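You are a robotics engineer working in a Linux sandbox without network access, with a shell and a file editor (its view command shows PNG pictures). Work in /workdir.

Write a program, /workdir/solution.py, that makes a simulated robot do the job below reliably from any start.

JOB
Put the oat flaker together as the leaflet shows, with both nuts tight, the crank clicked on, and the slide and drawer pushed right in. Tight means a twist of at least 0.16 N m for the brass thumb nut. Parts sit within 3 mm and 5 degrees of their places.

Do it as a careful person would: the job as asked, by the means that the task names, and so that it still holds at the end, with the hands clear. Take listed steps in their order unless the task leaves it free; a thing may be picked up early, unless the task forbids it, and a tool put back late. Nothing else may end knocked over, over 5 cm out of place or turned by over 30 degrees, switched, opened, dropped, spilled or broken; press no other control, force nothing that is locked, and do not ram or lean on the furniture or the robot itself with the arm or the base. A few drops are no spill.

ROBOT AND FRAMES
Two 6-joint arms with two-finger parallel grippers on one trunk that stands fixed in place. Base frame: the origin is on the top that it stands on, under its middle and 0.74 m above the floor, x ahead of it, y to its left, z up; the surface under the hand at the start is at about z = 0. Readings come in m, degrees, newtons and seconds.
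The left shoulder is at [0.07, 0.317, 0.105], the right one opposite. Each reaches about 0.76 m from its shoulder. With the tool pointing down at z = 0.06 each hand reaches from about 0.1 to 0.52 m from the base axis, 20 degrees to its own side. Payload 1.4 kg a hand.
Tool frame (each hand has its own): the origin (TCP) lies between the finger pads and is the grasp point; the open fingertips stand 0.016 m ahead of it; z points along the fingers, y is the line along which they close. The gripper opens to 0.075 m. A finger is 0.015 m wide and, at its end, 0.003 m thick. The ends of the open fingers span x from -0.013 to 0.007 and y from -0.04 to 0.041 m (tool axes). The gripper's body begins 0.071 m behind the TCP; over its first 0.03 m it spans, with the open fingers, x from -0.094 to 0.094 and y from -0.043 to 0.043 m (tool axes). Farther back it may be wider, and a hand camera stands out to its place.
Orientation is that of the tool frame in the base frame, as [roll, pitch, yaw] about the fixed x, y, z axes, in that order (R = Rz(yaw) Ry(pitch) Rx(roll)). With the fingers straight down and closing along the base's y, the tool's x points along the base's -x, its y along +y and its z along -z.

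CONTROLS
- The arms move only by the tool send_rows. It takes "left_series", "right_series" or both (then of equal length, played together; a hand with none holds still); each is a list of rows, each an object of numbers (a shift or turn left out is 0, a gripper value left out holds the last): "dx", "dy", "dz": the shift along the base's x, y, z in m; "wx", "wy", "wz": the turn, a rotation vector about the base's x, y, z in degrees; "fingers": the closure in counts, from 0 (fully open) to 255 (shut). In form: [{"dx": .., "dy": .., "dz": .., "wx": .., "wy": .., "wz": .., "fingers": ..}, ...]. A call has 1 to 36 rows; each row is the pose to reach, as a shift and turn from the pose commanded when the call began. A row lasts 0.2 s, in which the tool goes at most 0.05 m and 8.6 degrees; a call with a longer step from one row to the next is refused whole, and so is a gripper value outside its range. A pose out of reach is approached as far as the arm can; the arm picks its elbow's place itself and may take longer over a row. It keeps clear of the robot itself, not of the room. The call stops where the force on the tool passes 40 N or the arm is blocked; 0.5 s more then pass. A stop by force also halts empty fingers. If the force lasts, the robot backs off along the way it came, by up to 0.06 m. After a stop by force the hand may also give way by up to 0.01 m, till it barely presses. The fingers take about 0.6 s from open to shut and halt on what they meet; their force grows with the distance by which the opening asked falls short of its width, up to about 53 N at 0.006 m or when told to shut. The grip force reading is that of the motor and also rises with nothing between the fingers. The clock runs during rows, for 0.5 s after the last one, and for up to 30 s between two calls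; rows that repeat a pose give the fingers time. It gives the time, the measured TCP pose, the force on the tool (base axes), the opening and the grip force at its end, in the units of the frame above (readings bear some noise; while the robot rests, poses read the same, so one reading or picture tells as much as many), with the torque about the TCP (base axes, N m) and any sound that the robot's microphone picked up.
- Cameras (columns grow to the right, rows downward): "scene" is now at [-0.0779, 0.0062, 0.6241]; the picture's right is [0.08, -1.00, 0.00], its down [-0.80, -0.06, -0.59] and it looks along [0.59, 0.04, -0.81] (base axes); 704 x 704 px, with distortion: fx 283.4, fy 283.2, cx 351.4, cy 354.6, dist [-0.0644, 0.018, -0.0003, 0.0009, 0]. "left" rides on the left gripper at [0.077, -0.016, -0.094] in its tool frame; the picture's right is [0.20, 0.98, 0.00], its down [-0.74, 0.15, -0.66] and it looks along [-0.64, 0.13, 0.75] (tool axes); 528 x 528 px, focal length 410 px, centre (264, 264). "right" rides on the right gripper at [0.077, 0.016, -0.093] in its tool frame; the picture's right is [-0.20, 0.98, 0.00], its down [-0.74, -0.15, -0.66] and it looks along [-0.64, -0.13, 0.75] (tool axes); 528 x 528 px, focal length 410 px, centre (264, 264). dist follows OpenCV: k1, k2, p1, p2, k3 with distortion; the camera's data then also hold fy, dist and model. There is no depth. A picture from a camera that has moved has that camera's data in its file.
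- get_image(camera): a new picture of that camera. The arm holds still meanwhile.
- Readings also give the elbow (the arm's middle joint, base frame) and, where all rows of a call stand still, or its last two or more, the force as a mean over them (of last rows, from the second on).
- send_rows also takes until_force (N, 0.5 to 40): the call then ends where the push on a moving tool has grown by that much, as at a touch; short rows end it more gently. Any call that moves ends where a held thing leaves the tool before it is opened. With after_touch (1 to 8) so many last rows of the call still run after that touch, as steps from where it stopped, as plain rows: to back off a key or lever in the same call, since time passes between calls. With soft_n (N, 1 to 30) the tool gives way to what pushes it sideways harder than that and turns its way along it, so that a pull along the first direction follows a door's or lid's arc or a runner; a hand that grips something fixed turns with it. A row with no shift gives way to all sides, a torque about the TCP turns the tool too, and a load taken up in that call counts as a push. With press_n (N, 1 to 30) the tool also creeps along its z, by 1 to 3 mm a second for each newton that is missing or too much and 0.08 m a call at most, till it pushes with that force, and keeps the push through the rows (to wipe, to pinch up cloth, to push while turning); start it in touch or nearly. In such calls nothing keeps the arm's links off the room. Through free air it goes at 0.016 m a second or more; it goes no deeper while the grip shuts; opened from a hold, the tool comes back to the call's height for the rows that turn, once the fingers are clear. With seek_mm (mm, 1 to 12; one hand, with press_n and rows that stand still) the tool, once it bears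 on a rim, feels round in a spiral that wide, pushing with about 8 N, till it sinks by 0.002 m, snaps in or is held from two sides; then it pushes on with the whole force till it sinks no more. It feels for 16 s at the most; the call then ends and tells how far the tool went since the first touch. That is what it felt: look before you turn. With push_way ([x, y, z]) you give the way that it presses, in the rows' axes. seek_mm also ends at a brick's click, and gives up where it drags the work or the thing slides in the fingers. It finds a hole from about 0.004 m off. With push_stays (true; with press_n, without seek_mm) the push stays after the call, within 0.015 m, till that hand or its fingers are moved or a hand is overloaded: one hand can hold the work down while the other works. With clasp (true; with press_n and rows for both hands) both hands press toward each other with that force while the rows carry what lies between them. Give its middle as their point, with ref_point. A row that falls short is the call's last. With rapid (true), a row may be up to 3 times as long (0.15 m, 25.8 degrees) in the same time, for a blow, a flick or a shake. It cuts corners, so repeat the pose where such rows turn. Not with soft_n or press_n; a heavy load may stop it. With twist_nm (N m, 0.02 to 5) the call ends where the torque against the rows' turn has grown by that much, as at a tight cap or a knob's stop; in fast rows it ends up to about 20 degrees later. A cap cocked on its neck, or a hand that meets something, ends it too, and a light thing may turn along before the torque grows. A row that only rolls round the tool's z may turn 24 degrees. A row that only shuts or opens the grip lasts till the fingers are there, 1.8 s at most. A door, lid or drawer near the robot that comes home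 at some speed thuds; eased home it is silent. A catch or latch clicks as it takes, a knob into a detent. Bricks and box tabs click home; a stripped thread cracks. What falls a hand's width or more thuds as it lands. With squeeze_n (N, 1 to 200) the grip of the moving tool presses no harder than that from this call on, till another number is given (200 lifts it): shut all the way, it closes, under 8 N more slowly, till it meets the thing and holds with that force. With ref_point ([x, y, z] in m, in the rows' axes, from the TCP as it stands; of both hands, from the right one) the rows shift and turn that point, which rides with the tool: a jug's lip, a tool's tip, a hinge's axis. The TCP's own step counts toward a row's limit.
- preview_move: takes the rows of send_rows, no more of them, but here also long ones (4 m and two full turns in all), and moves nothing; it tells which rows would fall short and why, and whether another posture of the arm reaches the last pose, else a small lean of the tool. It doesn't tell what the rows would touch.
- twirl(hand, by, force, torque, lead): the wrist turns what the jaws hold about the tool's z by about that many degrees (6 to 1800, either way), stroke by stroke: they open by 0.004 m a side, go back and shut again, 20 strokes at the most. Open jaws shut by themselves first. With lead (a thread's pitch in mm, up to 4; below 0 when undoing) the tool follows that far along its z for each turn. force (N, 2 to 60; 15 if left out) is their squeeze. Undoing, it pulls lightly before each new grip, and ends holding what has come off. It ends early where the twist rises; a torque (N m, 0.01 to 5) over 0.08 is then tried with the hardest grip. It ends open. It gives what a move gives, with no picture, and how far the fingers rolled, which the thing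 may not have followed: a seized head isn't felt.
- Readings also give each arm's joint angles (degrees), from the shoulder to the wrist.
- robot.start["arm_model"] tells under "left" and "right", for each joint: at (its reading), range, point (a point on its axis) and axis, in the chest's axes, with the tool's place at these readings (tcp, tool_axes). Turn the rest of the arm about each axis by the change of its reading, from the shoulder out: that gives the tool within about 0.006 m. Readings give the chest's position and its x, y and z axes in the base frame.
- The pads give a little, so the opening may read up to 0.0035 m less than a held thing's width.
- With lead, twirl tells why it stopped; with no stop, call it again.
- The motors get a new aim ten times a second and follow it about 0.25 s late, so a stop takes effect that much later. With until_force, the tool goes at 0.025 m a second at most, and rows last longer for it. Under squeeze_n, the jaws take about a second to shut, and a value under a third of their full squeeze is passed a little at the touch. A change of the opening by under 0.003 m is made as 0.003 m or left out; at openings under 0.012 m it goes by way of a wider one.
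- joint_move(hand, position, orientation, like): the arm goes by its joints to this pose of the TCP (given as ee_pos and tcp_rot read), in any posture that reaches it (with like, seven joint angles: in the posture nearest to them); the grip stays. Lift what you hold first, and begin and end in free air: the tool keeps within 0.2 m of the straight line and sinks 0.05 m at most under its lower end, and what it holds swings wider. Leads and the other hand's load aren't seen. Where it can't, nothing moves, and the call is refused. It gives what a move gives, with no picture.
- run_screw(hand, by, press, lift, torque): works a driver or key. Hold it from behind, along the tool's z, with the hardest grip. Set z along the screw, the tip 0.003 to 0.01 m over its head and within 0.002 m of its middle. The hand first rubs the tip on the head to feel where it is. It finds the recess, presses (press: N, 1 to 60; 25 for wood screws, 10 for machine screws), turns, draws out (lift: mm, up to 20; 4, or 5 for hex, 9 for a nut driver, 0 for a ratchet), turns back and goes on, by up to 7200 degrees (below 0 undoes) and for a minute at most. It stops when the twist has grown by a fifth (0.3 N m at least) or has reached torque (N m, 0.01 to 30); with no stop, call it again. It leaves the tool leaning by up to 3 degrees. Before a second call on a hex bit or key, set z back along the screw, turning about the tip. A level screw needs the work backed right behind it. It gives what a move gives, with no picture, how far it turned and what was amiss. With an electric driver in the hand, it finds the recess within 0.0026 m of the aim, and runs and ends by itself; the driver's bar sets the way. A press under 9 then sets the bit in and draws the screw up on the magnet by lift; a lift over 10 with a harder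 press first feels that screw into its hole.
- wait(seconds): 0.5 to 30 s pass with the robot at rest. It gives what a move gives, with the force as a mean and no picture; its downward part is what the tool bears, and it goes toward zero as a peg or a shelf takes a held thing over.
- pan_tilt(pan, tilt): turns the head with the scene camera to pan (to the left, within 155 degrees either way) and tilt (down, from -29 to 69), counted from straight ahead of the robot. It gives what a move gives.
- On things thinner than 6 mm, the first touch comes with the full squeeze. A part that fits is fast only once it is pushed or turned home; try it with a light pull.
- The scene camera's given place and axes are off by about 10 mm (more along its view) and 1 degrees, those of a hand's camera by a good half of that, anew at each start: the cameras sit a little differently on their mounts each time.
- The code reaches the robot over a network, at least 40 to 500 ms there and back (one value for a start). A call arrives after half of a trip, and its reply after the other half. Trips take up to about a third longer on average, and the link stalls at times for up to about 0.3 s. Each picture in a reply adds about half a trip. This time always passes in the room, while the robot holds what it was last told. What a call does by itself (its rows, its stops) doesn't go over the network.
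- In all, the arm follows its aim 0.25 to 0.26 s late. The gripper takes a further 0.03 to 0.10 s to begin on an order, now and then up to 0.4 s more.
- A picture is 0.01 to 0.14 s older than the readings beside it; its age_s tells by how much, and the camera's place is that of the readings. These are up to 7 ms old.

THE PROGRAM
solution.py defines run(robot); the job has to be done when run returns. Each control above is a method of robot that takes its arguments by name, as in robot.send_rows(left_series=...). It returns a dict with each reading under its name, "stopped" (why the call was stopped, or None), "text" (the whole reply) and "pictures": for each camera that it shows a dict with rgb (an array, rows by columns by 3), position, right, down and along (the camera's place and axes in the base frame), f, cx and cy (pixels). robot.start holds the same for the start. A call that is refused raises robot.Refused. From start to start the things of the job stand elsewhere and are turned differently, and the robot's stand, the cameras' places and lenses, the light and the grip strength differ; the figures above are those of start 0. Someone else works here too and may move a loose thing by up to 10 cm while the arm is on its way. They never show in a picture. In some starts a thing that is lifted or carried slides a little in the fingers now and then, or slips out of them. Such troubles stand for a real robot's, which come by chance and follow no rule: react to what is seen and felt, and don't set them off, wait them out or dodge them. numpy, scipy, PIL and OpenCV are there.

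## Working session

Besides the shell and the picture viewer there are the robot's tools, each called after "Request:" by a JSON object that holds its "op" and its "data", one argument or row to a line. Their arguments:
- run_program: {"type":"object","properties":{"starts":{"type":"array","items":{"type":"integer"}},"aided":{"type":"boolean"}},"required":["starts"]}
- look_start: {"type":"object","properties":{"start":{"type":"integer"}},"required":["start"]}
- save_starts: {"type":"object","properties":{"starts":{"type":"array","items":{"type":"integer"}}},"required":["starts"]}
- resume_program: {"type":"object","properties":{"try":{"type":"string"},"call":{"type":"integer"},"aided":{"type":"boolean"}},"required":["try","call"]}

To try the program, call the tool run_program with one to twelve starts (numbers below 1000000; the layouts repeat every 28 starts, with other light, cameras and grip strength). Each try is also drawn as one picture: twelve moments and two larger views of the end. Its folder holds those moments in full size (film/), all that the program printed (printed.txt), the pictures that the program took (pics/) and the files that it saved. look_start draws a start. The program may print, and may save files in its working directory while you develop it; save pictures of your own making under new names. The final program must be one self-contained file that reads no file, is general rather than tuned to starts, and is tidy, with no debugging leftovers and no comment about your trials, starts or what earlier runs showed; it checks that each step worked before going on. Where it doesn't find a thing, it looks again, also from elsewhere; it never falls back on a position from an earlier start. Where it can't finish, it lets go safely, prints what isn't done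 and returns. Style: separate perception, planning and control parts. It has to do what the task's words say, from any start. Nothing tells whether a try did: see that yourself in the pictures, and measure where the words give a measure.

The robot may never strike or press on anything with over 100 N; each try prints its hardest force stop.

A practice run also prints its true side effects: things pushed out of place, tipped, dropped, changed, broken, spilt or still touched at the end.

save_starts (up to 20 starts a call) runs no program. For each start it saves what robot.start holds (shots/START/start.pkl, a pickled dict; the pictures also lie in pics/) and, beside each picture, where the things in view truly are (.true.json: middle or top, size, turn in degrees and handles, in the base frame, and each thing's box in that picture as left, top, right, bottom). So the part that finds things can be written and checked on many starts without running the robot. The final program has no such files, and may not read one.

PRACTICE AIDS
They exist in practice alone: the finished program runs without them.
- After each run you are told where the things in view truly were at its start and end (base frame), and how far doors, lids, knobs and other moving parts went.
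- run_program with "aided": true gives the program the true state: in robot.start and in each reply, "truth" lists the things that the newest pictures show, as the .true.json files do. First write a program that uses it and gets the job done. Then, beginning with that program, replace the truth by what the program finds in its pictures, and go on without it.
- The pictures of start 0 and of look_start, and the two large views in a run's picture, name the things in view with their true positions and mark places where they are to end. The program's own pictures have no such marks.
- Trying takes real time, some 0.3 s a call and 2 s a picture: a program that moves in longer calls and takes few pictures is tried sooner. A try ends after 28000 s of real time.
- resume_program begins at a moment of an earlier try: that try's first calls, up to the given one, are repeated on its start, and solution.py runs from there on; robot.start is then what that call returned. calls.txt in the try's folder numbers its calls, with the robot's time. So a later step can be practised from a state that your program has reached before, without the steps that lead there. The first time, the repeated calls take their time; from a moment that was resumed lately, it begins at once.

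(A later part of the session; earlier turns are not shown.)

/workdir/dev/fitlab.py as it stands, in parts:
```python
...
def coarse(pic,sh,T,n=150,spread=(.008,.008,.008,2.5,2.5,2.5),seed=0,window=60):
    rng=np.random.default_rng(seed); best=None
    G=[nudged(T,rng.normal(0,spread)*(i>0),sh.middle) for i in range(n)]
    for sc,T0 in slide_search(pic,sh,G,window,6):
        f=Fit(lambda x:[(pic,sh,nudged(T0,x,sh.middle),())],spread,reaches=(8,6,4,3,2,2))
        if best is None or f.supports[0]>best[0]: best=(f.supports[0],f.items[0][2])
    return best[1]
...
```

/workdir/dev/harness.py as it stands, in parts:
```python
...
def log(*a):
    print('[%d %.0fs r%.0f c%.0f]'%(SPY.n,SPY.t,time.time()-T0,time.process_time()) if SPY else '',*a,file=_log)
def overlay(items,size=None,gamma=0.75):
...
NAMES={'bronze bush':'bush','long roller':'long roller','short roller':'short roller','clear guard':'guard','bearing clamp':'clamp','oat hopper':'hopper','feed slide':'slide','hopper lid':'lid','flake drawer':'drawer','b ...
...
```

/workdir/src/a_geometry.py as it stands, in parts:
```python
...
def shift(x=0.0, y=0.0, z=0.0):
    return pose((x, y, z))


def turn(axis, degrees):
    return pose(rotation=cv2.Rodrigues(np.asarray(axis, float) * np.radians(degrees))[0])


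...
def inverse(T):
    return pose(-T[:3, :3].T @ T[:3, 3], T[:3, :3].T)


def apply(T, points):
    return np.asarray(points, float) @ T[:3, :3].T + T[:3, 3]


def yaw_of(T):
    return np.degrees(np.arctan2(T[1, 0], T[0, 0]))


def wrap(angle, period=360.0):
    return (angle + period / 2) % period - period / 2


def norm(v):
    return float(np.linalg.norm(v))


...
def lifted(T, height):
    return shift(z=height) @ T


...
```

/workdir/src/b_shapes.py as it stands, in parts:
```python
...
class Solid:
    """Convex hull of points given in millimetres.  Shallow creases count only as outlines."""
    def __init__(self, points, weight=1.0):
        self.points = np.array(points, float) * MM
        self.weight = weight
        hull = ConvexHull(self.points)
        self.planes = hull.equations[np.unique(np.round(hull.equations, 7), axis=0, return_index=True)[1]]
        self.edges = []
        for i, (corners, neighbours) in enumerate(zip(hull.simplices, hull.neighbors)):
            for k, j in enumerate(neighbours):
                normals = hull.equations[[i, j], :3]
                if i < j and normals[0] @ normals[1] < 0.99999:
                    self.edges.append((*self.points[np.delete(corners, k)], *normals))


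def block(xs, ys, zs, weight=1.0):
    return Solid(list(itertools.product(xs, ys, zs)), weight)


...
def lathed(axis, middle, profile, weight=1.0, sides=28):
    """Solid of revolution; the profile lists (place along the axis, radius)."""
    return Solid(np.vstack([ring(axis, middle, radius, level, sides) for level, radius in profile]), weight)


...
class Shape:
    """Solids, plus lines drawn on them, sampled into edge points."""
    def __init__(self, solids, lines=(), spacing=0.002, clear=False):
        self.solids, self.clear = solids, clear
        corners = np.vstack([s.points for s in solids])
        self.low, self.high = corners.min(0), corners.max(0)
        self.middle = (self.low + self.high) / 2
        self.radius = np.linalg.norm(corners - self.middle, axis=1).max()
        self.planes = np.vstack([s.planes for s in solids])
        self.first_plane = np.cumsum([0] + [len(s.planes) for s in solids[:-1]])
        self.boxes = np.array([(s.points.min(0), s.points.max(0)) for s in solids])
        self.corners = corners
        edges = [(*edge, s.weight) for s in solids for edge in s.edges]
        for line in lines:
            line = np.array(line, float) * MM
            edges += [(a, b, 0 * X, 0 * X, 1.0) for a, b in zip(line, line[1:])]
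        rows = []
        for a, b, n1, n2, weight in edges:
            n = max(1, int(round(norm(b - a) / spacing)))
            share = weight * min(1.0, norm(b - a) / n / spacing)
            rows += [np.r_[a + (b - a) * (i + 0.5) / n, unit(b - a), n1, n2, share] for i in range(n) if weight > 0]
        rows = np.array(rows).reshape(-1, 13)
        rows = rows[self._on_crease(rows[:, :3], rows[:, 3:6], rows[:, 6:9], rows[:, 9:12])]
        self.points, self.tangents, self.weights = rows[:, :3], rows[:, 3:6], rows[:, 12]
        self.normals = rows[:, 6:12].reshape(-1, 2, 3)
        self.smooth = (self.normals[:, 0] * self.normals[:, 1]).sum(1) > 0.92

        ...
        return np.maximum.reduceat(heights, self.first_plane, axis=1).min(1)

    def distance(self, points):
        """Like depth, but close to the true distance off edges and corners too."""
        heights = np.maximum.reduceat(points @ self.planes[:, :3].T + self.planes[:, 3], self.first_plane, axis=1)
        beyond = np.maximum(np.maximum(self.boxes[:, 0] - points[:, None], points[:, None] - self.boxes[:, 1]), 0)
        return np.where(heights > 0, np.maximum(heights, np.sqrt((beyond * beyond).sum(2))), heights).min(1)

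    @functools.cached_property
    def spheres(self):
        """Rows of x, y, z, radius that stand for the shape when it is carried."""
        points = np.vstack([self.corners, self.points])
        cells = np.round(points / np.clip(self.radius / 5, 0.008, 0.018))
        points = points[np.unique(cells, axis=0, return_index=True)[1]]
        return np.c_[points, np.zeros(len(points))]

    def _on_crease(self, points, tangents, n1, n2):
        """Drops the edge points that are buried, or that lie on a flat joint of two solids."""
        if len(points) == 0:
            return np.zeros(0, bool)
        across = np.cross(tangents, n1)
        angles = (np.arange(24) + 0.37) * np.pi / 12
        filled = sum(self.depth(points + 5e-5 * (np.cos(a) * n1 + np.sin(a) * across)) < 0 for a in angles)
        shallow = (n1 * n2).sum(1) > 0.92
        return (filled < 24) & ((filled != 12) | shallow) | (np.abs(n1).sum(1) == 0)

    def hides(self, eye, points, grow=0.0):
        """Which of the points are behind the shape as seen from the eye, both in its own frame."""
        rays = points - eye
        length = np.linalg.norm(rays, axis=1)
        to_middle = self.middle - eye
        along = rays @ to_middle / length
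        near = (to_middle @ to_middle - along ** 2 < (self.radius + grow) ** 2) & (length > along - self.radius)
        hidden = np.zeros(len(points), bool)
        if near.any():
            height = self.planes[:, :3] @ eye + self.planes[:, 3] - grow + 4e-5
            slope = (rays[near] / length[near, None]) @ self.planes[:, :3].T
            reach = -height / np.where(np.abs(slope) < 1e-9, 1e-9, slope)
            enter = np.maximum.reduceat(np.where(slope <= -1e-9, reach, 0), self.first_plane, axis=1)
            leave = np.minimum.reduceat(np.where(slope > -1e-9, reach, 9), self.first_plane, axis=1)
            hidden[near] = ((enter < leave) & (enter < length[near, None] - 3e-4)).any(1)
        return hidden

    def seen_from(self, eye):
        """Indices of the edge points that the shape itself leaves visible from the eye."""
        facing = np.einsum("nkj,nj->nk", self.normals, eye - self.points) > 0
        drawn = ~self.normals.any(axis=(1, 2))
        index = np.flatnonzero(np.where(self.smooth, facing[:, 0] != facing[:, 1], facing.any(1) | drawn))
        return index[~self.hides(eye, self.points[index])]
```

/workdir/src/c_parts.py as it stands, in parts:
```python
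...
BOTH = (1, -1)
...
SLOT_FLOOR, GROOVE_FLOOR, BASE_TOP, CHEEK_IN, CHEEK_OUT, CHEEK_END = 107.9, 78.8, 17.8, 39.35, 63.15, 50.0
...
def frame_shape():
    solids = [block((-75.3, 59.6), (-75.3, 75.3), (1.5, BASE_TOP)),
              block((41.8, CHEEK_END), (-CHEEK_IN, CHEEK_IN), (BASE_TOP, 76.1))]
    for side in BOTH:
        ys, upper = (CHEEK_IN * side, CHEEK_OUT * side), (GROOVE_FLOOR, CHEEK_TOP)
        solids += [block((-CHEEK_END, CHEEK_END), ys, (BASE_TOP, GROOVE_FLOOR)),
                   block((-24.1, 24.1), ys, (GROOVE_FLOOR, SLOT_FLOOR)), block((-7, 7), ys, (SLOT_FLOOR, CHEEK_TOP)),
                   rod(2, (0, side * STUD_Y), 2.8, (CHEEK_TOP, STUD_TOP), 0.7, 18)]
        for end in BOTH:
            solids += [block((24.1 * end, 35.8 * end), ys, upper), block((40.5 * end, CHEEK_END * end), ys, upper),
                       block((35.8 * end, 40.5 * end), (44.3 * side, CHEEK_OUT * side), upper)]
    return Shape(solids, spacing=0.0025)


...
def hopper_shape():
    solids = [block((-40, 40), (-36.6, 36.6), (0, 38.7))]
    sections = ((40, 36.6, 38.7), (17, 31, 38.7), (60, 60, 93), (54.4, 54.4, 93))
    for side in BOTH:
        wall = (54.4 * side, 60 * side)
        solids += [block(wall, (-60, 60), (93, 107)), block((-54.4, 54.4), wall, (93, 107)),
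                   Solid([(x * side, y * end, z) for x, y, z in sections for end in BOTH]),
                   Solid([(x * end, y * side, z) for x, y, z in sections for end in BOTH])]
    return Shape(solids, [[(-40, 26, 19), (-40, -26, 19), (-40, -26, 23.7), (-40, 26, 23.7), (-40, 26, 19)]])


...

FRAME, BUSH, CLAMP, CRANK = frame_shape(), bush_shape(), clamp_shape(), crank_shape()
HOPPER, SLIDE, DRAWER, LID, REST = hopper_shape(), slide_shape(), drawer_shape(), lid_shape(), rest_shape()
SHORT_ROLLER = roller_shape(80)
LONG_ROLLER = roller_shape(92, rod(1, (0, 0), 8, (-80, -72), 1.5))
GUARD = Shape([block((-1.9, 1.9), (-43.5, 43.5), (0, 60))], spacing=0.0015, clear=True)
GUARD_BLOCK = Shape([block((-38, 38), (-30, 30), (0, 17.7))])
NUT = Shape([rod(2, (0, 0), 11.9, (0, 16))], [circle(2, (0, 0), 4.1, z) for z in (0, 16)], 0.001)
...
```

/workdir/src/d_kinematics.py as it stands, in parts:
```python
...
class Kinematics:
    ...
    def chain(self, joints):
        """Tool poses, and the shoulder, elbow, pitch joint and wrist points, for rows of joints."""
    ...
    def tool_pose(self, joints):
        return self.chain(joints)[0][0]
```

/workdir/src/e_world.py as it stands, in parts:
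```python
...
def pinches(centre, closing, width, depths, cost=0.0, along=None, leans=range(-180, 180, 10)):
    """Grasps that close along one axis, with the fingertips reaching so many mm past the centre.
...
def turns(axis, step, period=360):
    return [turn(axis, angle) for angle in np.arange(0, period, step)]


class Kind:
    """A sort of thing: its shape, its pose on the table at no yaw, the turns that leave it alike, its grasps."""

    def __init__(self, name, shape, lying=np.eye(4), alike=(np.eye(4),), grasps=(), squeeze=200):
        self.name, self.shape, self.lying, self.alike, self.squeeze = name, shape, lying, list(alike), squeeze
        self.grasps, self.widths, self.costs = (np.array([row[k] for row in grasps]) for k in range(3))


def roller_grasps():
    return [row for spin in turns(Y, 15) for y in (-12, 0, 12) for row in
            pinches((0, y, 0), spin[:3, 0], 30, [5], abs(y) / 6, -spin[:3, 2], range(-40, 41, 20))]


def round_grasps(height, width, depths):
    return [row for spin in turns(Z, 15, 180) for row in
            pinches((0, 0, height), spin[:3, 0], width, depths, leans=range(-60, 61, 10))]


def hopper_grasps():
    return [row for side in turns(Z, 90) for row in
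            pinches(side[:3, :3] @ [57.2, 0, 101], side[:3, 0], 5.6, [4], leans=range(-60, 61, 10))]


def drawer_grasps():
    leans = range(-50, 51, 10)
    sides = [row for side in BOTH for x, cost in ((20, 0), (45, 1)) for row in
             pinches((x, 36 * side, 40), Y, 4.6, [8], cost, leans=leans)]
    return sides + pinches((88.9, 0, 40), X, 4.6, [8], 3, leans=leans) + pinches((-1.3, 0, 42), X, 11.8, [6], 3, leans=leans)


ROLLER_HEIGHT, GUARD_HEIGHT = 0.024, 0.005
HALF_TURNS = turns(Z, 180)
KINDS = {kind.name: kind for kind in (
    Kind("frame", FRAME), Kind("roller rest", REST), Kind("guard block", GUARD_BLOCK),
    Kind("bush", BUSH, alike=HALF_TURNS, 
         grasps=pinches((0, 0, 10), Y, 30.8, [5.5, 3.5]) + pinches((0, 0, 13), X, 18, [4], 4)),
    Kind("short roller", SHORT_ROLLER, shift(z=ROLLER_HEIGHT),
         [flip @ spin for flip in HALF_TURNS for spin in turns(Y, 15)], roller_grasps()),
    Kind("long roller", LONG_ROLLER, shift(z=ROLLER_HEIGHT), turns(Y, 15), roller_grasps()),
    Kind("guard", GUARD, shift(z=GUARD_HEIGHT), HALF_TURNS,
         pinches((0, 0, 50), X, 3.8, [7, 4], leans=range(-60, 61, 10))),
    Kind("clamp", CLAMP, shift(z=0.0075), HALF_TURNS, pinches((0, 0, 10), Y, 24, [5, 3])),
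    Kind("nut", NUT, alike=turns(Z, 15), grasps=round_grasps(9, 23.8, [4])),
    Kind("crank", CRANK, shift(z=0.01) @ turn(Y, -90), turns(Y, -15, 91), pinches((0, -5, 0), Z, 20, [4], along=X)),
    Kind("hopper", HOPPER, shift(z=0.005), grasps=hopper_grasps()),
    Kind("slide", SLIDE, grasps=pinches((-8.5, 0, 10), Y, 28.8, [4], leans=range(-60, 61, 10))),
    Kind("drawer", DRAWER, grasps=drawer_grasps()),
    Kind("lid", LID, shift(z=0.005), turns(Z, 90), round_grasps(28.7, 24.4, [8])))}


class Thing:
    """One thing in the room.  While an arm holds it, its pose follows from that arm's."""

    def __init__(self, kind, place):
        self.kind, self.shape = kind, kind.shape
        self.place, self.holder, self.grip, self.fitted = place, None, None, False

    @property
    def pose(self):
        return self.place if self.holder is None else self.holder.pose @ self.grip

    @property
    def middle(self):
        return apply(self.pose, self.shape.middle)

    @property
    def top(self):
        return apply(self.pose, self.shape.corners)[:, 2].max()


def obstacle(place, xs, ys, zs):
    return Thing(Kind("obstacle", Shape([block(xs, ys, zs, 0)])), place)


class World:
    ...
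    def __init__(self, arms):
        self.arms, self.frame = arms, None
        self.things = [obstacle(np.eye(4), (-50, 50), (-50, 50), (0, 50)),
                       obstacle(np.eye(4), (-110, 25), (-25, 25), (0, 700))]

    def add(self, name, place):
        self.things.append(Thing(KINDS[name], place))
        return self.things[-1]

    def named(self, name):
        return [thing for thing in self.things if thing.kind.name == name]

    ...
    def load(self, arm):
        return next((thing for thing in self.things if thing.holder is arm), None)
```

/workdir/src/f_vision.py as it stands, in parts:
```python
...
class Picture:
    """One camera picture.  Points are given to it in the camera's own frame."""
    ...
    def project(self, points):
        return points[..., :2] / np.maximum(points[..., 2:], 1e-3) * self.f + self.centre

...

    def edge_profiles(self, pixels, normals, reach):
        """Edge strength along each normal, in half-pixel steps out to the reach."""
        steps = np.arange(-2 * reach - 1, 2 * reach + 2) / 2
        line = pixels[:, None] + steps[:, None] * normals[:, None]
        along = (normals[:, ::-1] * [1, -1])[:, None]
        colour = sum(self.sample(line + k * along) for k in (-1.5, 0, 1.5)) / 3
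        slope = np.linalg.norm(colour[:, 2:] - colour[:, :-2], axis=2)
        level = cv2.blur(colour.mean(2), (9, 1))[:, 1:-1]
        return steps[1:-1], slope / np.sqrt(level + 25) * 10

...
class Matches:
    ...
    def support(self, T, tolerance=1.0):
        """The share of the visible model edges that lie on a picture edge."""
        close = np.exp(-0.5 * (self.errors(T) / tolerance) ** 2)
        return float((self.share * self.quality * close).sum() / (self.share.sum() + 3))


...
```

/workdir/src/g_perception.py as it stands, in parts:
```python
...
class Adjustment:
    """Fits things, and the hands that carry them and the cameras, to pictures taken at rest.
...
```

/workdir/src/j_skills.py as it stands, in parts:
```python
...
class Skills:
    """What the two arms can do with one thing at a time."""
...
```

View /workdir/view/a.png

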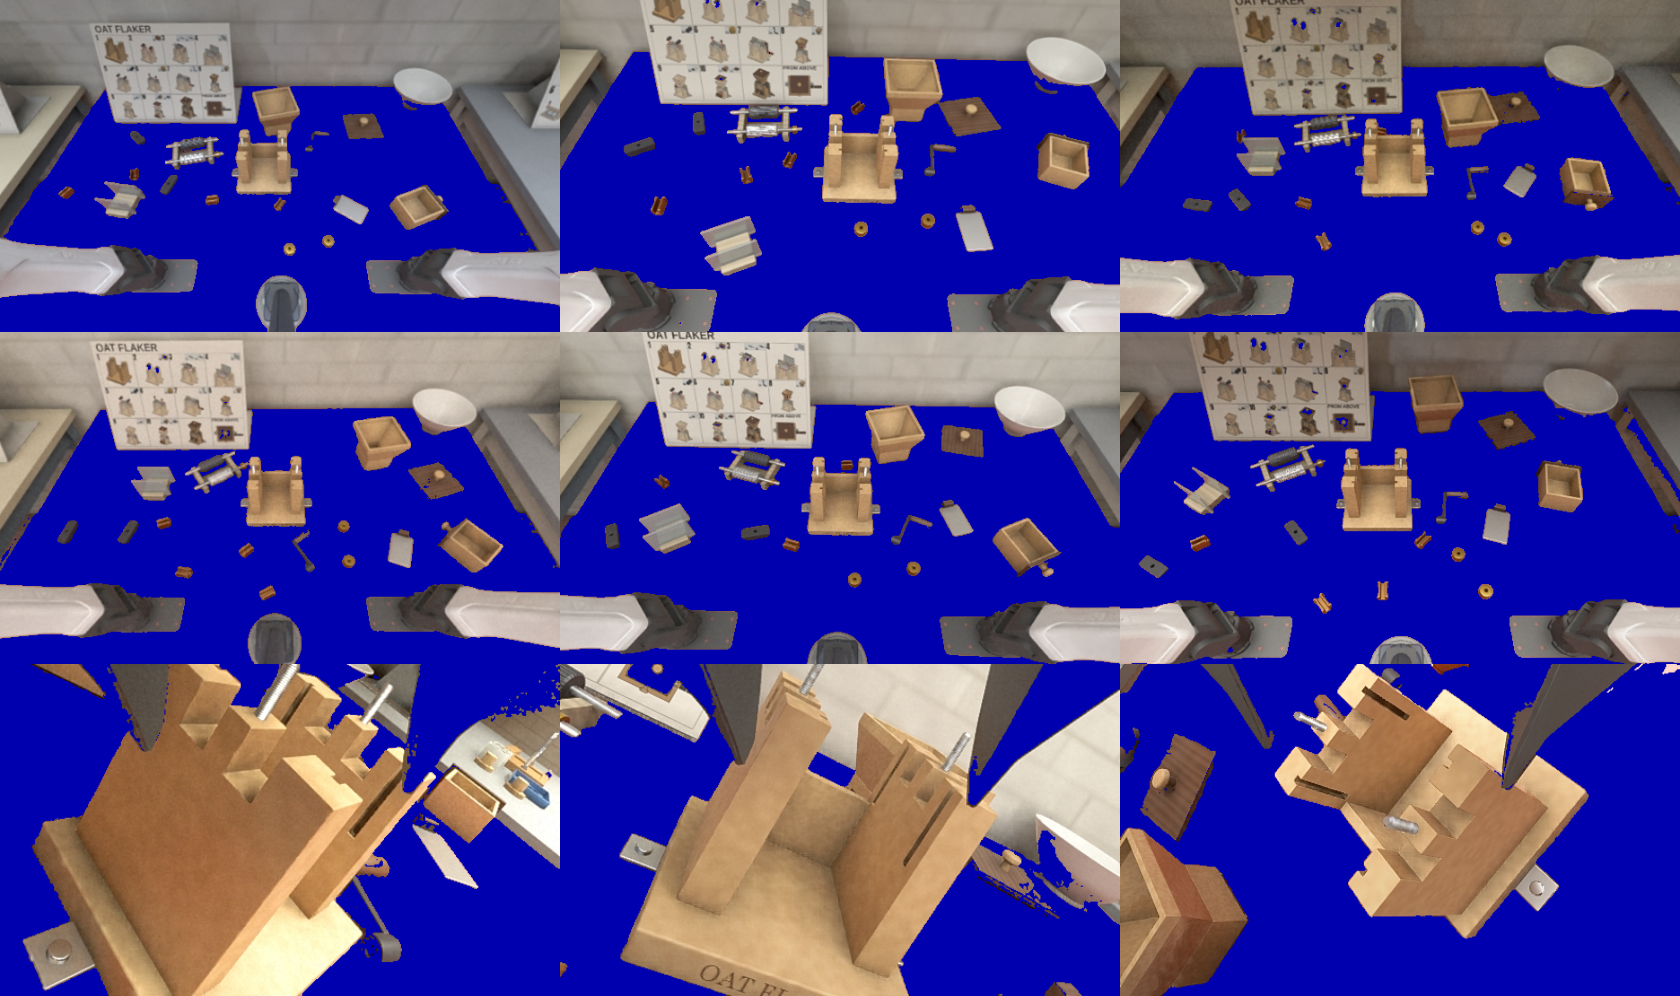

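```bash
cd /workdir && python - <<'EOF'
p='src/c_parts.py'; s=open(p).read()
s=s.replace('''              block((41.8, CHEEK_END), (-CHEEK_IN, CHEEK_IN), (BASE_TOP, 76.1))]''','''              block((41.8, CHEEK_END), (-CHEEK_IN, CHEEK_IN), (BASE_TOP, 76.1)), block((-3, 23), (-101, 101), (0, 7), 0)]''')
s=s.replace('''

FRAME, BUSH, CLAMP''','''

def leaflet_shape():
    board = [(x + thickness, y, z) for x, z in ((0, 0), (137, 264)) for y in (-211, 211) for thickness in (0, 2)]
    return Shape([Solid(board), block((2, 190), (-211, 211), (0, 3), 0)], spacing=0.006)


FRAME, BUSH, CLAMP''')
s=s.replace('''GUARD = Shape(''','''LEAFLET, BOWL = leaflet_shape(), Shape([lathed(2, (0, 0), [(0, 35), (35, 72), (74, 95)])], spacing=0.004)
GUARD = Shape(''')
open(p,'w').write(s)

p='src/b_shapes.py'; s=open(p).read()
s=s.replace('''        self.points = np.array(points, float) * MM
        self.weight = weight
        hull = ConvexHull(self.points)
''','''        self.points = np.array(points, float) * MM
        self.weight = weight
        hull = ConvexHull(self.points)
''')
s+='''

def merged(members):
    """One shape out of pairs of a shape and its pose."""
    return Shape([Solid(apply(T, solid.points) / MM, solid.weight) for shape, T in members for solid in shape.solids],
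                 spacing=0.003)
'''
open(p,'w').write(s)

p='src/e_world.py'; s=open(p).read()
a=s.index('class Kind:'); b=s.index('def roller_grasps')
s=s[:a]+'''class Kind:
    """A sort of thing.

    lying lists the turns in which it can rest on the table, the usual one first; alike lists the turns
    that leave it looking the same; the tint is its redness and yellowness against the table's.
    """

    def __init__(self, name, shape, count=1, tint=None, lying=(np.eye(4),), alike=(np.eye(4),), grasps=()):
        self.name, self.shape, self.count, self.tint, self.alike = name, shape, count, tint, list(alike)
        self.lying = [lifted(T, -apply(T, shape.corners)[:, 2].min()) for T in lying]
        self.grasps, self.widths, self.costs = (np.array([row[k] for row in grasps]) for k in range(3))

    def yaws(self, place, step):
        """The turns about the upright that make a difference to a thing that lies so."""
        up = place[2, :3]
        return np.arange(0, 360 / sum(up @ T[:3, :3] @ up > 0.99 for T in self.alike), step)

    def at(self, spot, yaw, lying):
        """The pose in which its middle is over a spot on the table."""
        place = turn(Z, yaw) @ lying
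        return shift(*(spot - apply(place, self.shape.middle))[:2]) @ place


'''+s[b:]
a=s.index('ROLLER_HEIGHT, GUARD_HEIGHT'); b=s.index('class Thing')
s=s[:a]+'''HALF_TURNS = turns(Z, 180)
KINDS = {kind.name: kind for kind in (
    Kind("leaflet", LEAFLET), Kind("frame", FRAME),
    Kind("hopper", HOPPER, grasps=hopper_grasps()),
    Kind("bowl", BOWL, alike=turns(Z, 15)),
    Kind("drawer", DRAWER, grasps=drawer_grasps()),
    Kind("lid", LID, alike=turns(Z, 90), grasps=round_grasps(28.7, 24.4, [8])),
    Kind("roller rest", REST), Kind("guard block", GUARD_BLOCK, alike=HALF_TURNS),
    Kind("long roller", LONG_ROLLER, alike=turns(Y, 15), grasps=roller_grasps()),
    Kind("short roller", SHORT_ROLLER, alike=[flip @ spin for flip in HALF_TURNS for spin in turns(Y, 15)],
         grasps=roller_grasps()),
    Kind("guard", GUARD, 2, alike=HALF_TURNS, grasps=pinches((0, 0, 50), X, 3.8, [7, 4], leans=range(-60, 61, 10))),
    Kind("slide", SLIDE, grasps=pinches((-8.5, 0, 10), Y, 28.8, [4], leans=range(-60, 61, 10))),
    Kind("clamp", CLAMP, 2, alike=HALF_TURNS, grasps=pinches((0, 0, 10), Y, 24, [5, 3])),
    Kind("crank", CRANK, lying=[turn(Y, -90)], grasps=pinches((0, -5, 0), Z, 20, [4], along=X)),
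    Kind("nut", NUT, 2, alike=turns(Z, 15), grasps=round_grasps(9, 23.8, [4])),
    Kind("bush", BUSH, 4, alike=HALF_TURNS,
         grasps=pinches((0, 0, 10), Y, 30.8, [5.5, 3.5]) + pinches((0, 0, 13), X, 18, [4], 4)))}
STANDS = {"roller rest": (("long roller", shift(-0.0313, 0, 0.024)), ("short roller", shift(0.0313, 0, 0.024))),
          "guard block": (("guard", shift(-0.024, 0, 0.005)), ("guard", shift(0.024, 0, 0.005)))}


'''+s[b:]
s=s.replace('''                       obstacle(np.eye(4), (-110, 25), (-25, 25), (0, 700))]
''','''                       obstacle(np.eye(4), (-110, 25), (-25, 25), (0, 700))]
        self.things += [obstacle(arm.nominal.mount, (-38, 38), (-102, 102), (0, 2)) for arm in arms]
''')
open(p,'w').write(s)

p='src/c_parts.py'; s=open(p).read()
s=s.replace('''    solids = [block((-40, 40), (-36.6, 36.6), (0, 38.7))]
''','''    solids = [block((-40, 40), (-36.6, 36.6), (0, 38.7))]
    solids += [block((32 * end, 35.5 * end), (-33, 33), (-5, 0), 0) for end in BOTH]
''')
open(p,'w').write(s)

p='src/f_vision.py'; s=open(p).read()
s=s.replace('''    def edge_profiles(''','''    @functools.cached_property
    def tints(self):
        """Redness and yellowness of each pixel against the table round about, which has (1, 0)."""
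        logs = np.log(cv2.GaussianBlur(self.rgb, (0, 0), 0.9) + 10)
        red, yellow = logs[..., 0] - logs[..., 1], logs[..., 1] - logs[..., 2]
        reddest = red - np.abs(yellow) >= np.percentile(red - np.abs(yellow), 90)
        table = (red > 0.5 * np.median(red[reddest])) & (np.abs(yellow - np.median(yellow[reddest])) < 0.1)

        def spread(values):
            small = cv2.resize(values.astype(np.float32), None, fx=0.125, fy=0.125, interpolation=cv2.INTER_AREA)
            return cv2.resize(cv2.GaussianBlur(small, (0, 0), 3), values.shape)

        def of_table(values):
            return (spread(values * table) + 0.002 * np.median(values[table])) / (spread(table) + 0.002)

        return np.stack([red / of_table(red), yellow - of_table(yellow)], -1)

    def outline(self, shape, T, canvas=None, corner=(0, 0), scale=1.0):
        """Fills in what a shape covers, on a canvas that shows the picture from a corner on."""
        canvas = np.zeros((self.size, self.size), np.uint8) if canvas is None else canvas
        for solid in shape.solids:
            points = apply(T, solid.points)
            if points[:, 2].max() > 0.02:
                points[:, 2] = np.maximum(points[:, 2], 0.02)
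                pixels = (self.project(points) + 0.5 - corner) / scale - 0.5
                cv2.fillConvexPoly(canvas, cv2.convexHull(np.round(8 * pixels).astype(np.int32)), 1, shift=3)
        return canvas

    def on_table(self, pixels, height=0.0):
        """Where the rays through the pixels meet a level plane, in the base frame."""
        rays = self.rays(pixels) @ self.pose[:3, :3].T
        return self.pose[:3, 3] + rays * (height - self.pose[2, 3]) / np.minimum(rays[..., 2:], -1e-3)

    def edge_profiles(''')
open(p,'w').write(s)
EOF
cat > src/g_survey.py <<'EOF'
# =====================================================================================
# Perception: taking stock of the table
# =====================================================================================


def disc(radius):
    return cv2.getStructuringElement(cv2.MORPH_ELLIPSE, (2 * radius + 1,) * 2)


class Stocktaking:
    """Explains what stands out from the table in one picture, thing by thing.

    Its map is 1 where something is still unexplained, -1 on the bare table and 0 where nothing can be told.
    """

    def __init__(self, world, picture):
        self.world, self.picture, self.back = world, picture, inverse(picture.pose)
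        bare = (picture.tints[..., 0] > 0.72) & (np.abs(picture.tints[..., 1]) < 0.12)
        self.map = np.where(bare, -1, 1).astype(np.float32)
        spots = picture.on_table(np.dstack(np.meshgrid(*[np.arange(picture.size)] * 2)))
        if picture.arm is None:
            world.table = self._table_edges(bare, spots)
        self.map[((spots[..., :2] < world.table[0]) | (spots[..., :2] > world.table[1])).any(-1)] = 0
        for shape, T, _ in picture.blockers:
            self._cross_out(shape, T, 0.003)
        for arm in world.arms:
            self._cross_out(arm_shape(arm), self.back, 0.0)
        for thing in world.things:
            self._cross_out(thing.shape, self.back @ thing.pose, 0.004)

    @staticmethod
    def _table_edges(bare, spots):
        within = bare & (np.abs(spots[..., 0] - 0.5) < 0.45) & (np.abs(spots[..., 1]) < 1)
        labels = ndimage.label(cv2.morphologyEx(within.astype(np.uint8), cv2.MORPH_OPEN, disc(3)))[0]
        points = spots[labels == np.argmax(np.bincount(labels[labels > 0]))]
        return np.percentile(points[:, :2], [0.2, 99.8], axis=0)

    def _cross_out(self, shape, T, margin):
        pixels = margin * self.picture.f / max(apply(T, shape.middle)[2], 0.1)
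        self.map[cv2.dilate(self.picture.outline(shape, T), disc(int(pixels + 1))) > 0] = 0

    def _seeds(self, kind, lying, count):
        """Spots on the table where there is a patch of about the right size."""
        step = max(0.004, kind.shape.radius / 4)
        xs, ys = (np.arange(low, high, step) for low, high in self.world.table.T)
        spots = np.array([(x, y, apply(lying, kind.shape.middle)[2]) for x in xs for y in ys])
        points = apply(self.back, spots)
        keep = (points[:, 2] > 0.05) & self.picture.inside(self.picture.project(points))
        spots, points = spots[keep], points[keep]
        pixels, radii = self.picture.project(points), kind.shape.radius * self.picture.f / points[:, 2:]
        sums = cv2.integral(np.maximum(self.map, 0))

        def mean(part):
            (a, b), (c, d) = (np.clip(pixels + sign * part * radii + 1, 0, self.picture.size).astype(int).T for sign in BOTH)
            return (sums[b, a] - sums[b, c] - sums[d, a] + sums[d, c]) / (2 * part * radii[:, 0]) ** 2

        merit, chosen = mean(0.5) - 0.8 * mean(1.1), []
        while len(chosen) < count and len(merit) and merit.max() > 0.03:
            chosen.append(spots[np.argmax(merit)])
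            merit[np.linalg.norm(spots - chosen[-1], axis=1) < kind.shape.radius] = 0
        return chosen

    def _slide(self, shape, place, window):
        """Slides a shape's outline over the map; gives the best contrast and the pose that has it."""
        T = self.back @ place
        pixels, middle = self.picture.project(apply(T, shape.corners)), apply(place, shape.middle)
        extent = np.ptp(pixels, axis=0).max()
        scale = 1 + int(extent // 60)
        reach = int(window * extent / scale)
        corner = np.floor(pixels.min(0)) - 4 * scale
        width, height = (np.ptp(pixels, axis=0) / scale).astype(int) + 10
        inside = self.picture.outline(shape, T, np.zeros((height, width), np.uint8), corner, scale)
        around = cv2.dilate(inside, disc(3)) - inside
        kernel = (inside / max(inside.sum(), 1) - around / max(around.sum(), 1)).astype(np.float32) / 2
        origin = corner - reach * scale + (scale - 1) / 2
        patch = cv2.warpAffine(self.map, np.c_[scale * np.eye(2), origin], (width + 2 * reach, height + 2 * reach),
                               flags=cv2.INTER_LINEAR | cv2.WARP_INVERSE_MAP)
        _, contrast, _, best = cv2.minMaxLoc(cv2.matchTemplate(patch, kernel, cv2.TM_CCORR))
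        pixel = self.picture.project(apply(self.back, middle)) + scale * (np.array(best) - reach)
        return contrast, pose(self.picture.on_table(pixel, middle[2]) - middle) @ place

    def _rated(self, kind, place):
        thing = Thing(kind, place)
        fit = Adjustment(self.world, [self.picture], {thing: ON_TABLE}, hands=HAND_SPREADS / 100, reaches=(5, 3, 2, 2))
        place = fit.poses[thing]
        covered = (self.picture.outline(kind.shape, self.back @ place) > 0) & (self.map > 0)
        tint = self.picture.tints[covered].mean(0) if covered.any() else np.array([1.0, 0.0])
        score = self._slide(kind.shape, place, 0)[0] + 0.7 * fit.support[thing]
        self.last = (round(self._slide(kind.shape, place, 0)[0], 2), round(fit.support[thing], 2), tint.round(2))  #D
        if kind.tint is not None:
            score -= max(0.0, norm(tint - kind.tint) - 0.2)
        return score, place

    def best(self, kind, poses):
        """The score and the pose of the best match for a kind of thing, lying in one of these ways."""
        found = []
        for lying in poses:
            for spot in self._seeds(kind, lying, 6 + kind.count):
                trials = [self._slide(kind.shape, kind.at(spot, yaw, lying), 0.3) for yaw in kind.yaws(lying, 15)]
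                found += sorted(trials, key=lambda pair: -pair[0])[:4]
        found = [self._slide(kind.shape, place, 0.1) for _, place in sorted(found, key=lambda pair: -pair[0])[:16]]
        found = sorted(found, key=lambda pair: -pair[0])[:6]
        return max([self._rated(kind, place) for _, place in found] + [(0.0, None)], key=lambda pair: pair[0])

    def take(self, name, place):
        thing = self.world.add(name, place)
        self._cross_out(thing.shape, self.back @ place, 0.004)
        return thing

    def find_missing(self):
        for kind in KINDS.values():
            while len(self.world.named(kind.name)) < kind.count:
                members = STANDS.get(kind.name, ())
                sought = kind
                if members:
                    shape = merged([(kind.shape, np.eye(4))] + [(KINDS[name].shape, T) for name, T in members])
                    sought = Kind(kind.name, shape, alike=kind.alike)
                score, place = self.best(sought, kind.lying[:1])
                if place is not None: self._rated(sought, place); self.notes.append((kind.name, score, *self.last))  #D
                if score < 0.55:
                    break
                self.take(kind.name, place)
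                for name, T in members:
                    self.take(name, place @ T)


def arm_shape(arm):
    """A rough hull of an arm's links, in the base frame."""
    joints = [arm.kin.mount[:3, 3], *arm.kin.chain(arm.joints)[1][0]]
    ball = np.vstack([sign * np.eye(3) for sign in BOTH] + [np.array(list(itertools.product(BOTH, repeat=3))) * 0.58]) * 0.052
    return Shape([Solid(np.vstack([a + ball, b + ball]) / MM, 0) for a, b in zip(joints, joints[1:])])
EOF
cat > dev/inv.py <<'EOF'
import os; os.chdir('/tmp')
exec(open('/workdir/dev/harness.py').read())
NAMES.update({'slotted block':'guard block'})
class R: pass
ims=[]; stats=collections.defaultdict(list)
for D in sorted(glob.glob('/workdir/runs/014_*')):
    st=int(D.split('start')[1]); rb=R(); rb.start=pickle.load(open(f'/workdir/shots/{st}/start.pkl','rb')); s=Skills(rb); w=s.world
    for a,sg in zip(s.arms,BOTH): a.read_pose=a.nominal.tool_pose(np.array(BEHIND)*[sg,1,1,1,1,1])
    r=pickle.load(open(D+'/scene.pkl','rb'))[2]; p=Picture(r['pictures']['scene']); t0=time.time()
    k=Stocktaking(w,p); k.notes=[]; k.find_missing()
    out=[]
    for t in r['truth']:
        if t['name'] in NAMES:
            c=w.named(NAMES[t['name']])
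            if not c: out.append('MISSING '+t['name']); continue
            th=min(c,key=lambda x:norm(x.middle-t['centre'])); d=norm((th.middle-t['centre'])[:2])*1e3; dy=wrap(yaw_of(th.place@inverse(th.kind.lying[0]))-t['yaw']-90,th.kind.yaws(th.kind.lying[0],1)[-1]+1)
            if d>25 or abs(dy)>12: out.append('%s %.0f %.0f'%(th.kind.name,d,dy))
    print(st,'%.1fs'%(time.time()-t0),w.table.ravel(),out,[(n[0],round(n[1],2)) for n in k.notes if n[1]<.85])
    for n in k.notes: stats[n[0]].append([*n[1:4],*n[4]])
    im=overlay([(p,t.shape,k.back@t.pose,()) for t in w.things if t.kind.name!='obstacle'],gamma=.8); ims.append(im[200:800,60:1000])
for n,v in stats.items(): print(n,np.mean(v,0),np.std(v,0))
sel=[int(a) for a in sys.argv[1:]] or [0,3,4,6]
cv2.imwrite('/workdir/view/a.png',np.vstack([np.hstack([ims[i],ims[j]]) for i,j in zip(sel[::2],sel[1::2])])[...,::-1])
EOF
python - <<'EOF'
p='/workdir/src/b_shapes.py'; s=open(p).read()
s=s.replace("        edges = [(*edge, s.weight) for s in solids for edge in s.edges]","        edges = [(*edge, s.weight) for s in solids for edge in s.edges if s.weight > 0]")
s=s.replace(" for i in range(n) if weight > 0]"," for i in range(n)]")
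open(p,'w').write(s)
EOF
python dev/inv.py
```

```text
0 3.4s [ 0.05 -0.62  0.75  0.69] ['MISSING bronze bush', 'MISSING bronze bush', 'MISSING bronze bush', 'MISSING bronze bush', 'MISSING long roller', 'MISSING short roller', 'MISSING clear guard', 'clamp 1084 -48', 'MISSING clear guard', 'clamp 928 17', 'hopper 467 3', 'slide 805 -177', 'MISSING hopper lid', 'drawer 777 -53', 'MISSING brass thumb nut', 'MISSING brass thumb nut'] [('leaflet', np.float64(0.28)), ('frame', np.float64(0.42)), ('hopper', np.float64(0.59)), ('bowl', np.float64(0.43)), ('drawer', np.float64(0.71)), ('lid', np.float64(0.36)), ('roller rest', np.float64(0.35)), ('guard block', np.float64(0.29)), ('long roller', np.float64(0.51)), ('short roller', np.float64(0.51)), ('guard', np.float64(0.48)), ('slide', np.float64(0.56)), ('clamp', np.float64(0.59)), ('clamp', np.float64(0.5)), ('crank', np.float64(0.45)), ('nut', np.float64(0.38)), ('bush', np.float64(0.48))]
13 3.3s [ 0.05 -0.76  0.73  0.55] ['MISSING bronze bush', 'MISSING bronze bush', 'MISSING bronze bush', 'MISSING bronze bush', 'long roller 368 -177', 'short roller 599 32', 'guard 717 73', 'clamp 237 -24', 'guard 694 73', 'clamp 186 -22', 'MISSING oat hopper', 'MISSING hopper lid', 'drawer 248 171', 'nut 119 -3'] [('leaflet', np.float64(0.32)), ('frame', np.float64(0.43)), ('hopper', np.float64(0.48)), ('bowl', np.float64(0.46)), ('drawer', np.float64(0.71)), ('lid', np.float64(0.52)), ('roller rest', np.float64(0.49)), ('guard block', np.float64(0.62)), ('long roller', np.float64(0.62)), ('short roller', np.float64(0.57)), ('clamp', np.float64(0.56)), ('clamp', np.float64(0.5)), ('crank', np.float64(0.43)), ('nut', np.float64(0.61)), ('nut', np.float64(0.67)), ('bush', np.float64(0.55))]
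16 3.4s [ 0.05 -0.65  0.76  0.66] ['bush 805 -23', 'bush 847 -63', 'bush 689 -70', 'bush 1050 -12', 'long roller 339 -115', 'MISSING short roller', 'guard 725 -2', 'MISSING bearing clamp', 'guard 742 -2', 'MISSING bearing clamp', 'MISSING oat hopper', 'MISSING feed slide', 'MISSING hopper lid', 'MISSING brass thumb nut', 'MISSING brass thumb nut'] [('leaflet', np.float64(0.3)), ('frame', np.float64(0.42)), ('hopper', np.float64(0.51)), ('bowl', np.float64(0.44)), ('lid', np.float64(0.36)), ('roller rest', np.float64(0.33)), ('guard block', np.float64(0.37)), ('long roller', np.float64(0.6)), ('short roller', np.float64(0.53)), ('guard', np.float64(0.57)), ('guard', np.float64(0.54)), ('slide', np.float64(0.49)), ('clamp', np.float64(0.51)), ('crank', np.float64(0.51)), ('nut', np.float64(0.37)), ('bush', np.float64(0.56)), ('bush', np.float64(0.43))]
17 3.1s [ 0.05 -0.65  0.77  0.65] ['MISSING bronze bush', 'MISSING bronze bush', 'MISSING bronze bush', 'MISSING bronze bush', 'long roller 409 138', 'short roller 829 -34', 'guard 127 79', 'MISSING bearing clamp', 'guard 175 79', 'MISSING bearing clamp', 'hopper 337 21', 'MISSING feed slide', 'MISSING hopper lid', 'MISSING flake drawer', 'MISSING brass thumb nut', 'MISSING brass thumb nut'] [('leaflet', np.float64(0.25)), ('frame', np.float64(0.46)), ('hopper', np.float64(0.63)), ('bowl', np.float64(0.23)), ('drawer', np.float64(0.34)), ('lid', np.float64(0.36)), ('roller rest', np.float64(0.35)), ('guard block', np.float64(0.41)), ('long roller', np.float64(0.62)), ('short roller', np.float64(0.58)), ('guard', np.float64(0.57)), ('guard', np.float64(0.47)), ('slide', np.float64(0.33)), ('clamp', np.float64(0.52)), ('crank', np.float64(0.44)), ('nut', np.float64(0.54)), ('bush', np.float64(0.52))]
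2 2.2s [ 0.05 -0.68  0.76  0.63] ['MISSING bronze bush', 'MISSING bronze bush', 'MISSING bronze bush', 'MISSING bronze bush', 'MISSING long roller', 'MISSING short roller', 'MISSING clear guard', 'MISSING bearing clamp', 'MISSING clear guard', 'MISSING bearing clamp', 'MISSING oat hopper', 'MISSING feed slide', 'MISSING hopper lid', 'nut 427 -1', 'nut 558 1'] [('leaflet', np.float64(0.27)), ('frame', np.float64(0.4)), ('hopper', np.float64(0.49)), ('bowl', np.float64(0.42)), ('guard block', np.float64(0.21)), ('short roller', np.float64(0.3)), ('guard', np.float64(0.31)), ('slide', np.float64(0.31)), ('clamp', np.float64(0.42)), ('crank', np.float64(0.35)), ('nut', np.float64(0.77)), ('nut', np.float64(0.28)), ('bush', np.float64(0.31))]
21 3.2s [ 0.05 -0.65  0.73  0.64] ['MISSING bronze bush', 'MISSING bronze bush', 'MISSING bronze bush', 'long roller 315 -136', 'short roller 862 16', 'guard 284 58', 'MISSING bearing clamp', 'guard 246 58', 'MISSING bearing clamp', 'MISSING oat hopper', 'MISSING feed slide', 'lid 817 41', 'MISSING brass thumb nut', 'MISSING brass thumb nut', 'MISSING flaker crank'] [('leaflet', np.float64(0.26)), ('frame', np.float64(0.46)), ('hopper', np.float64(0.5)), ('bowl', np.float64(0.41)), ('lid', np.float64(0.56)), ('roller rest', np.float64(0.36)), ('guard block', np.float64(0.41)), ('long roller', np.float64(0.61)), ('short roller', np.float64(0.56)), ('guard', np.float64(0.59)), ('guard', np.float64(0.56)), ('slide', np.float64(0.4)), ('clamp', np.float64(0.47)), ('crank', np.float64(0.43)), ('nut', np.float64(0.38)), ('bush', np.float64(0.47))]
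25 3.0s [ 0.05 -0.63  0.77  0.7 ] ['MISSING bronze bush', 'MISSING bronze bush', 'MISSING bronze bush', 'MISSING bronze bush', 'long roller 333 33', 'MISSING short roller', 'clamp 203 78', 'clamp 88 57', 'MISSING oat hopper', 'MISSING feed slide', 'MISSING hopper lid', 'MISSING flake drawer', 'MISSING brass thumb nut', 'MISSING brass thumb nut'] [('leaflet', np.float64(0.26)), ('frame', np.float64(0.29)), ('hopper', np.float64(0.31)), ('bowl', np.float64(0.29)), ('drawer', np.float64(0.47)), ('lid', np.float64(0.45)), ('roller rest', np.float64(0.45)), ('guard block', np.float64(0.83)), ('long roller', np.float64(0.6)), ('short roller', np.float64(0.5)), ('slide', np.float64(0.53)), ('clamp', np.float64(0.69)), ('clamp', np.float64(0.62)), ('crank', np.float64(0.45)), ('nut', np.float64(0.38)), ('bush', np.float64(0.46))]
4 3.0s [ 0.05 -0.58  0.78  0.77] ['MISSING bronze bush', 'MISSING bronze bush', 'MISSING bronze bush', 'MISSING bronze bush', 'long roller 303 -108', 'short roller 206 -7', 'guard 110 -5', 'clamp 1105 24', 'guard 83 -5', 'clamp 1205 -62', 'MISSING oat hopper', 'slide 395 148', 'lid 852 22', 'drawer 28 173', 'MISSING brass thumb nut', 'MISSING brass thumb nut'] [('leaflet', np.float64(0.34)), ('frame', np.float64(0.47)), ('hopper', np.float64(0.54)), ('bowl', np.float64(0.48)), ('lid', np.float64(0.8)), ('roller rest', np.float64(0.39)), ('guard block', np.float64(0.5)), ('long roller', np.float64(0.71)), ('short roller', np.float64(0.74)), ('guard', np.float64(0.72)), ('guard', np.float64(0.6)), ('slide', np.float64(0.6)), ('clamp', np.float64(0.63)), ('nut', np.float64(0.3)), ('bush', np.float64(0.21))]
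7 3.1s [ 0.05 -0.75  0.76  0.58] ['MISSING bronze bush', 'MISSING bronze bush', 'MISSING bronze bush', 'MISSING bronze bush', 'long roller 463 -159', 'MISSING short roller', 'MISSING clear guard', 'clamp 694 -39', 'MISSING clear guard', 'clamp 519 59', 'hopper 466 -177', 'MISSING feed slide', 'MISSING hopper lid', 'drawer 241 -92', 'MISSING brass thumb nut', 'MISSING brass thumb nut'] [('leaflet', np.float64(0.23)), ('frame', np.float64(0.51)), ('hopper', np.float64(0.55)), ('bowl', np.float64(0.32)), ('drawer', np.float64(0.65)), ('lid', np.float64(0.42)), ('roller rest', np.float64(0.41)), ('guard block', np.float64(0.36)), ('long roller', np.float64(0.61)), ('short roller', np.float64(0.36)), ('guard', np.float64(0.4)), ('slide', np.float64(0.39)), ('clamp', np.float64(0.56)), ('clamp', np.float64(0.45)), ('crank', np.float64(0.29)), ('nut', np.float64(0.47)), ('bush', np.float64(0.44))]
9 3.1s [ 0.05 -0.59  0.78  0.74] ['MISSING bronze bush', 'MISSING bronze bush', 'MISSING bronze bush', 'MISSING bronze bush', 'long roller 202 40', 'short roller 166 40', 'guard 786 -52', 'clamp 311 16', 'guard 767 -52', 'MISSING oat hopper', 'slide 366 -148', 'MISSING hopper lid', 'MISSING flake drawer', 'MISSING brass thumb nut', 'MISSING brass thumb nut'] [('leaflet', np.float64(0.28)), ('frame', np.float64(0.36)), ('hopper', np.float64(0.4)), ('bowl', np.float64(0.36)), ('drawer', np.float64(0.52)), ('lid', np.float64(0.48)), ('roller rest', np.float64(0.55)), ('guard block', np.float64(0.59)), ('slide', np.float64(0.62)), ('clamp', np.float64(0.46)), ('crank', np.float64(0.33)), ('nut', np.float64(0.46)), ('bush', np.float64(0.52))]
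leaflet [0.28 0.13 0.22 0.48 0.13] [0.03 0.02 0.03 0.16 0.11]
frame [0.42 0.27 0.22 0.52 0.17] [0.06 0.06 0.05 0.11 0.1 ]
hopper [0.5  0.32 0.26 0.52 0.17] [0.09 0.08 0.04 0.11 0.1 ]
bowl [0.38 0.23 0.23 0.46 0.1 ] [0.08 0.07 0.06 0.15 0.11]
drawer [0.75 0.43 0.46 0.49 0.13] [0.25 0.16 0.16 0.14 0.12]
lid [0.48 0.24 0.34 0.39 0.05] [0.13 0.11 0.05 0.15 0.11]
roller rest [0.41 0.21 0.28 0.4  0.03] [0.07 0.04 0.06 0.1  0.09]
guard block [0.46 0.24 0.31 0.47 0.05] [0.17 0.09 0.17 0.25 0.16]
long roller [ 0.61  0.39  0.3   0.3  -0.07] [0.05 0.06 0.02 0.05 0.05]
short roller [0.52 0.27 0.36 0.5  0.02] [0.12 0.1  0.07 0.25 0.13]
guard [0.53 0.23 0.42 0.56 0.06] [0.1  0.08 0.1  0.3  0.16]
slide [0.51 0.22 0.41 0.6  0.09] [0.16 0.07 0.18 0.31 0.14]
clamp [0.56 0.25 0.44 0.53 0.05] [0.13 0.08 0.13 0.28 0.15]
crank [0.41 0.19 0.3  0.53 0.03] [0.07 0.06 0.09 0.25 0.13]
nut [0.47 0.19 0.37 0.67 0.09] [0.15 0.09 0.19 0.27 0.15]
bush [0.45 0.22 0.3  0.5  0.01] [0.1  0.08 0.09 0.12 0.04]
```

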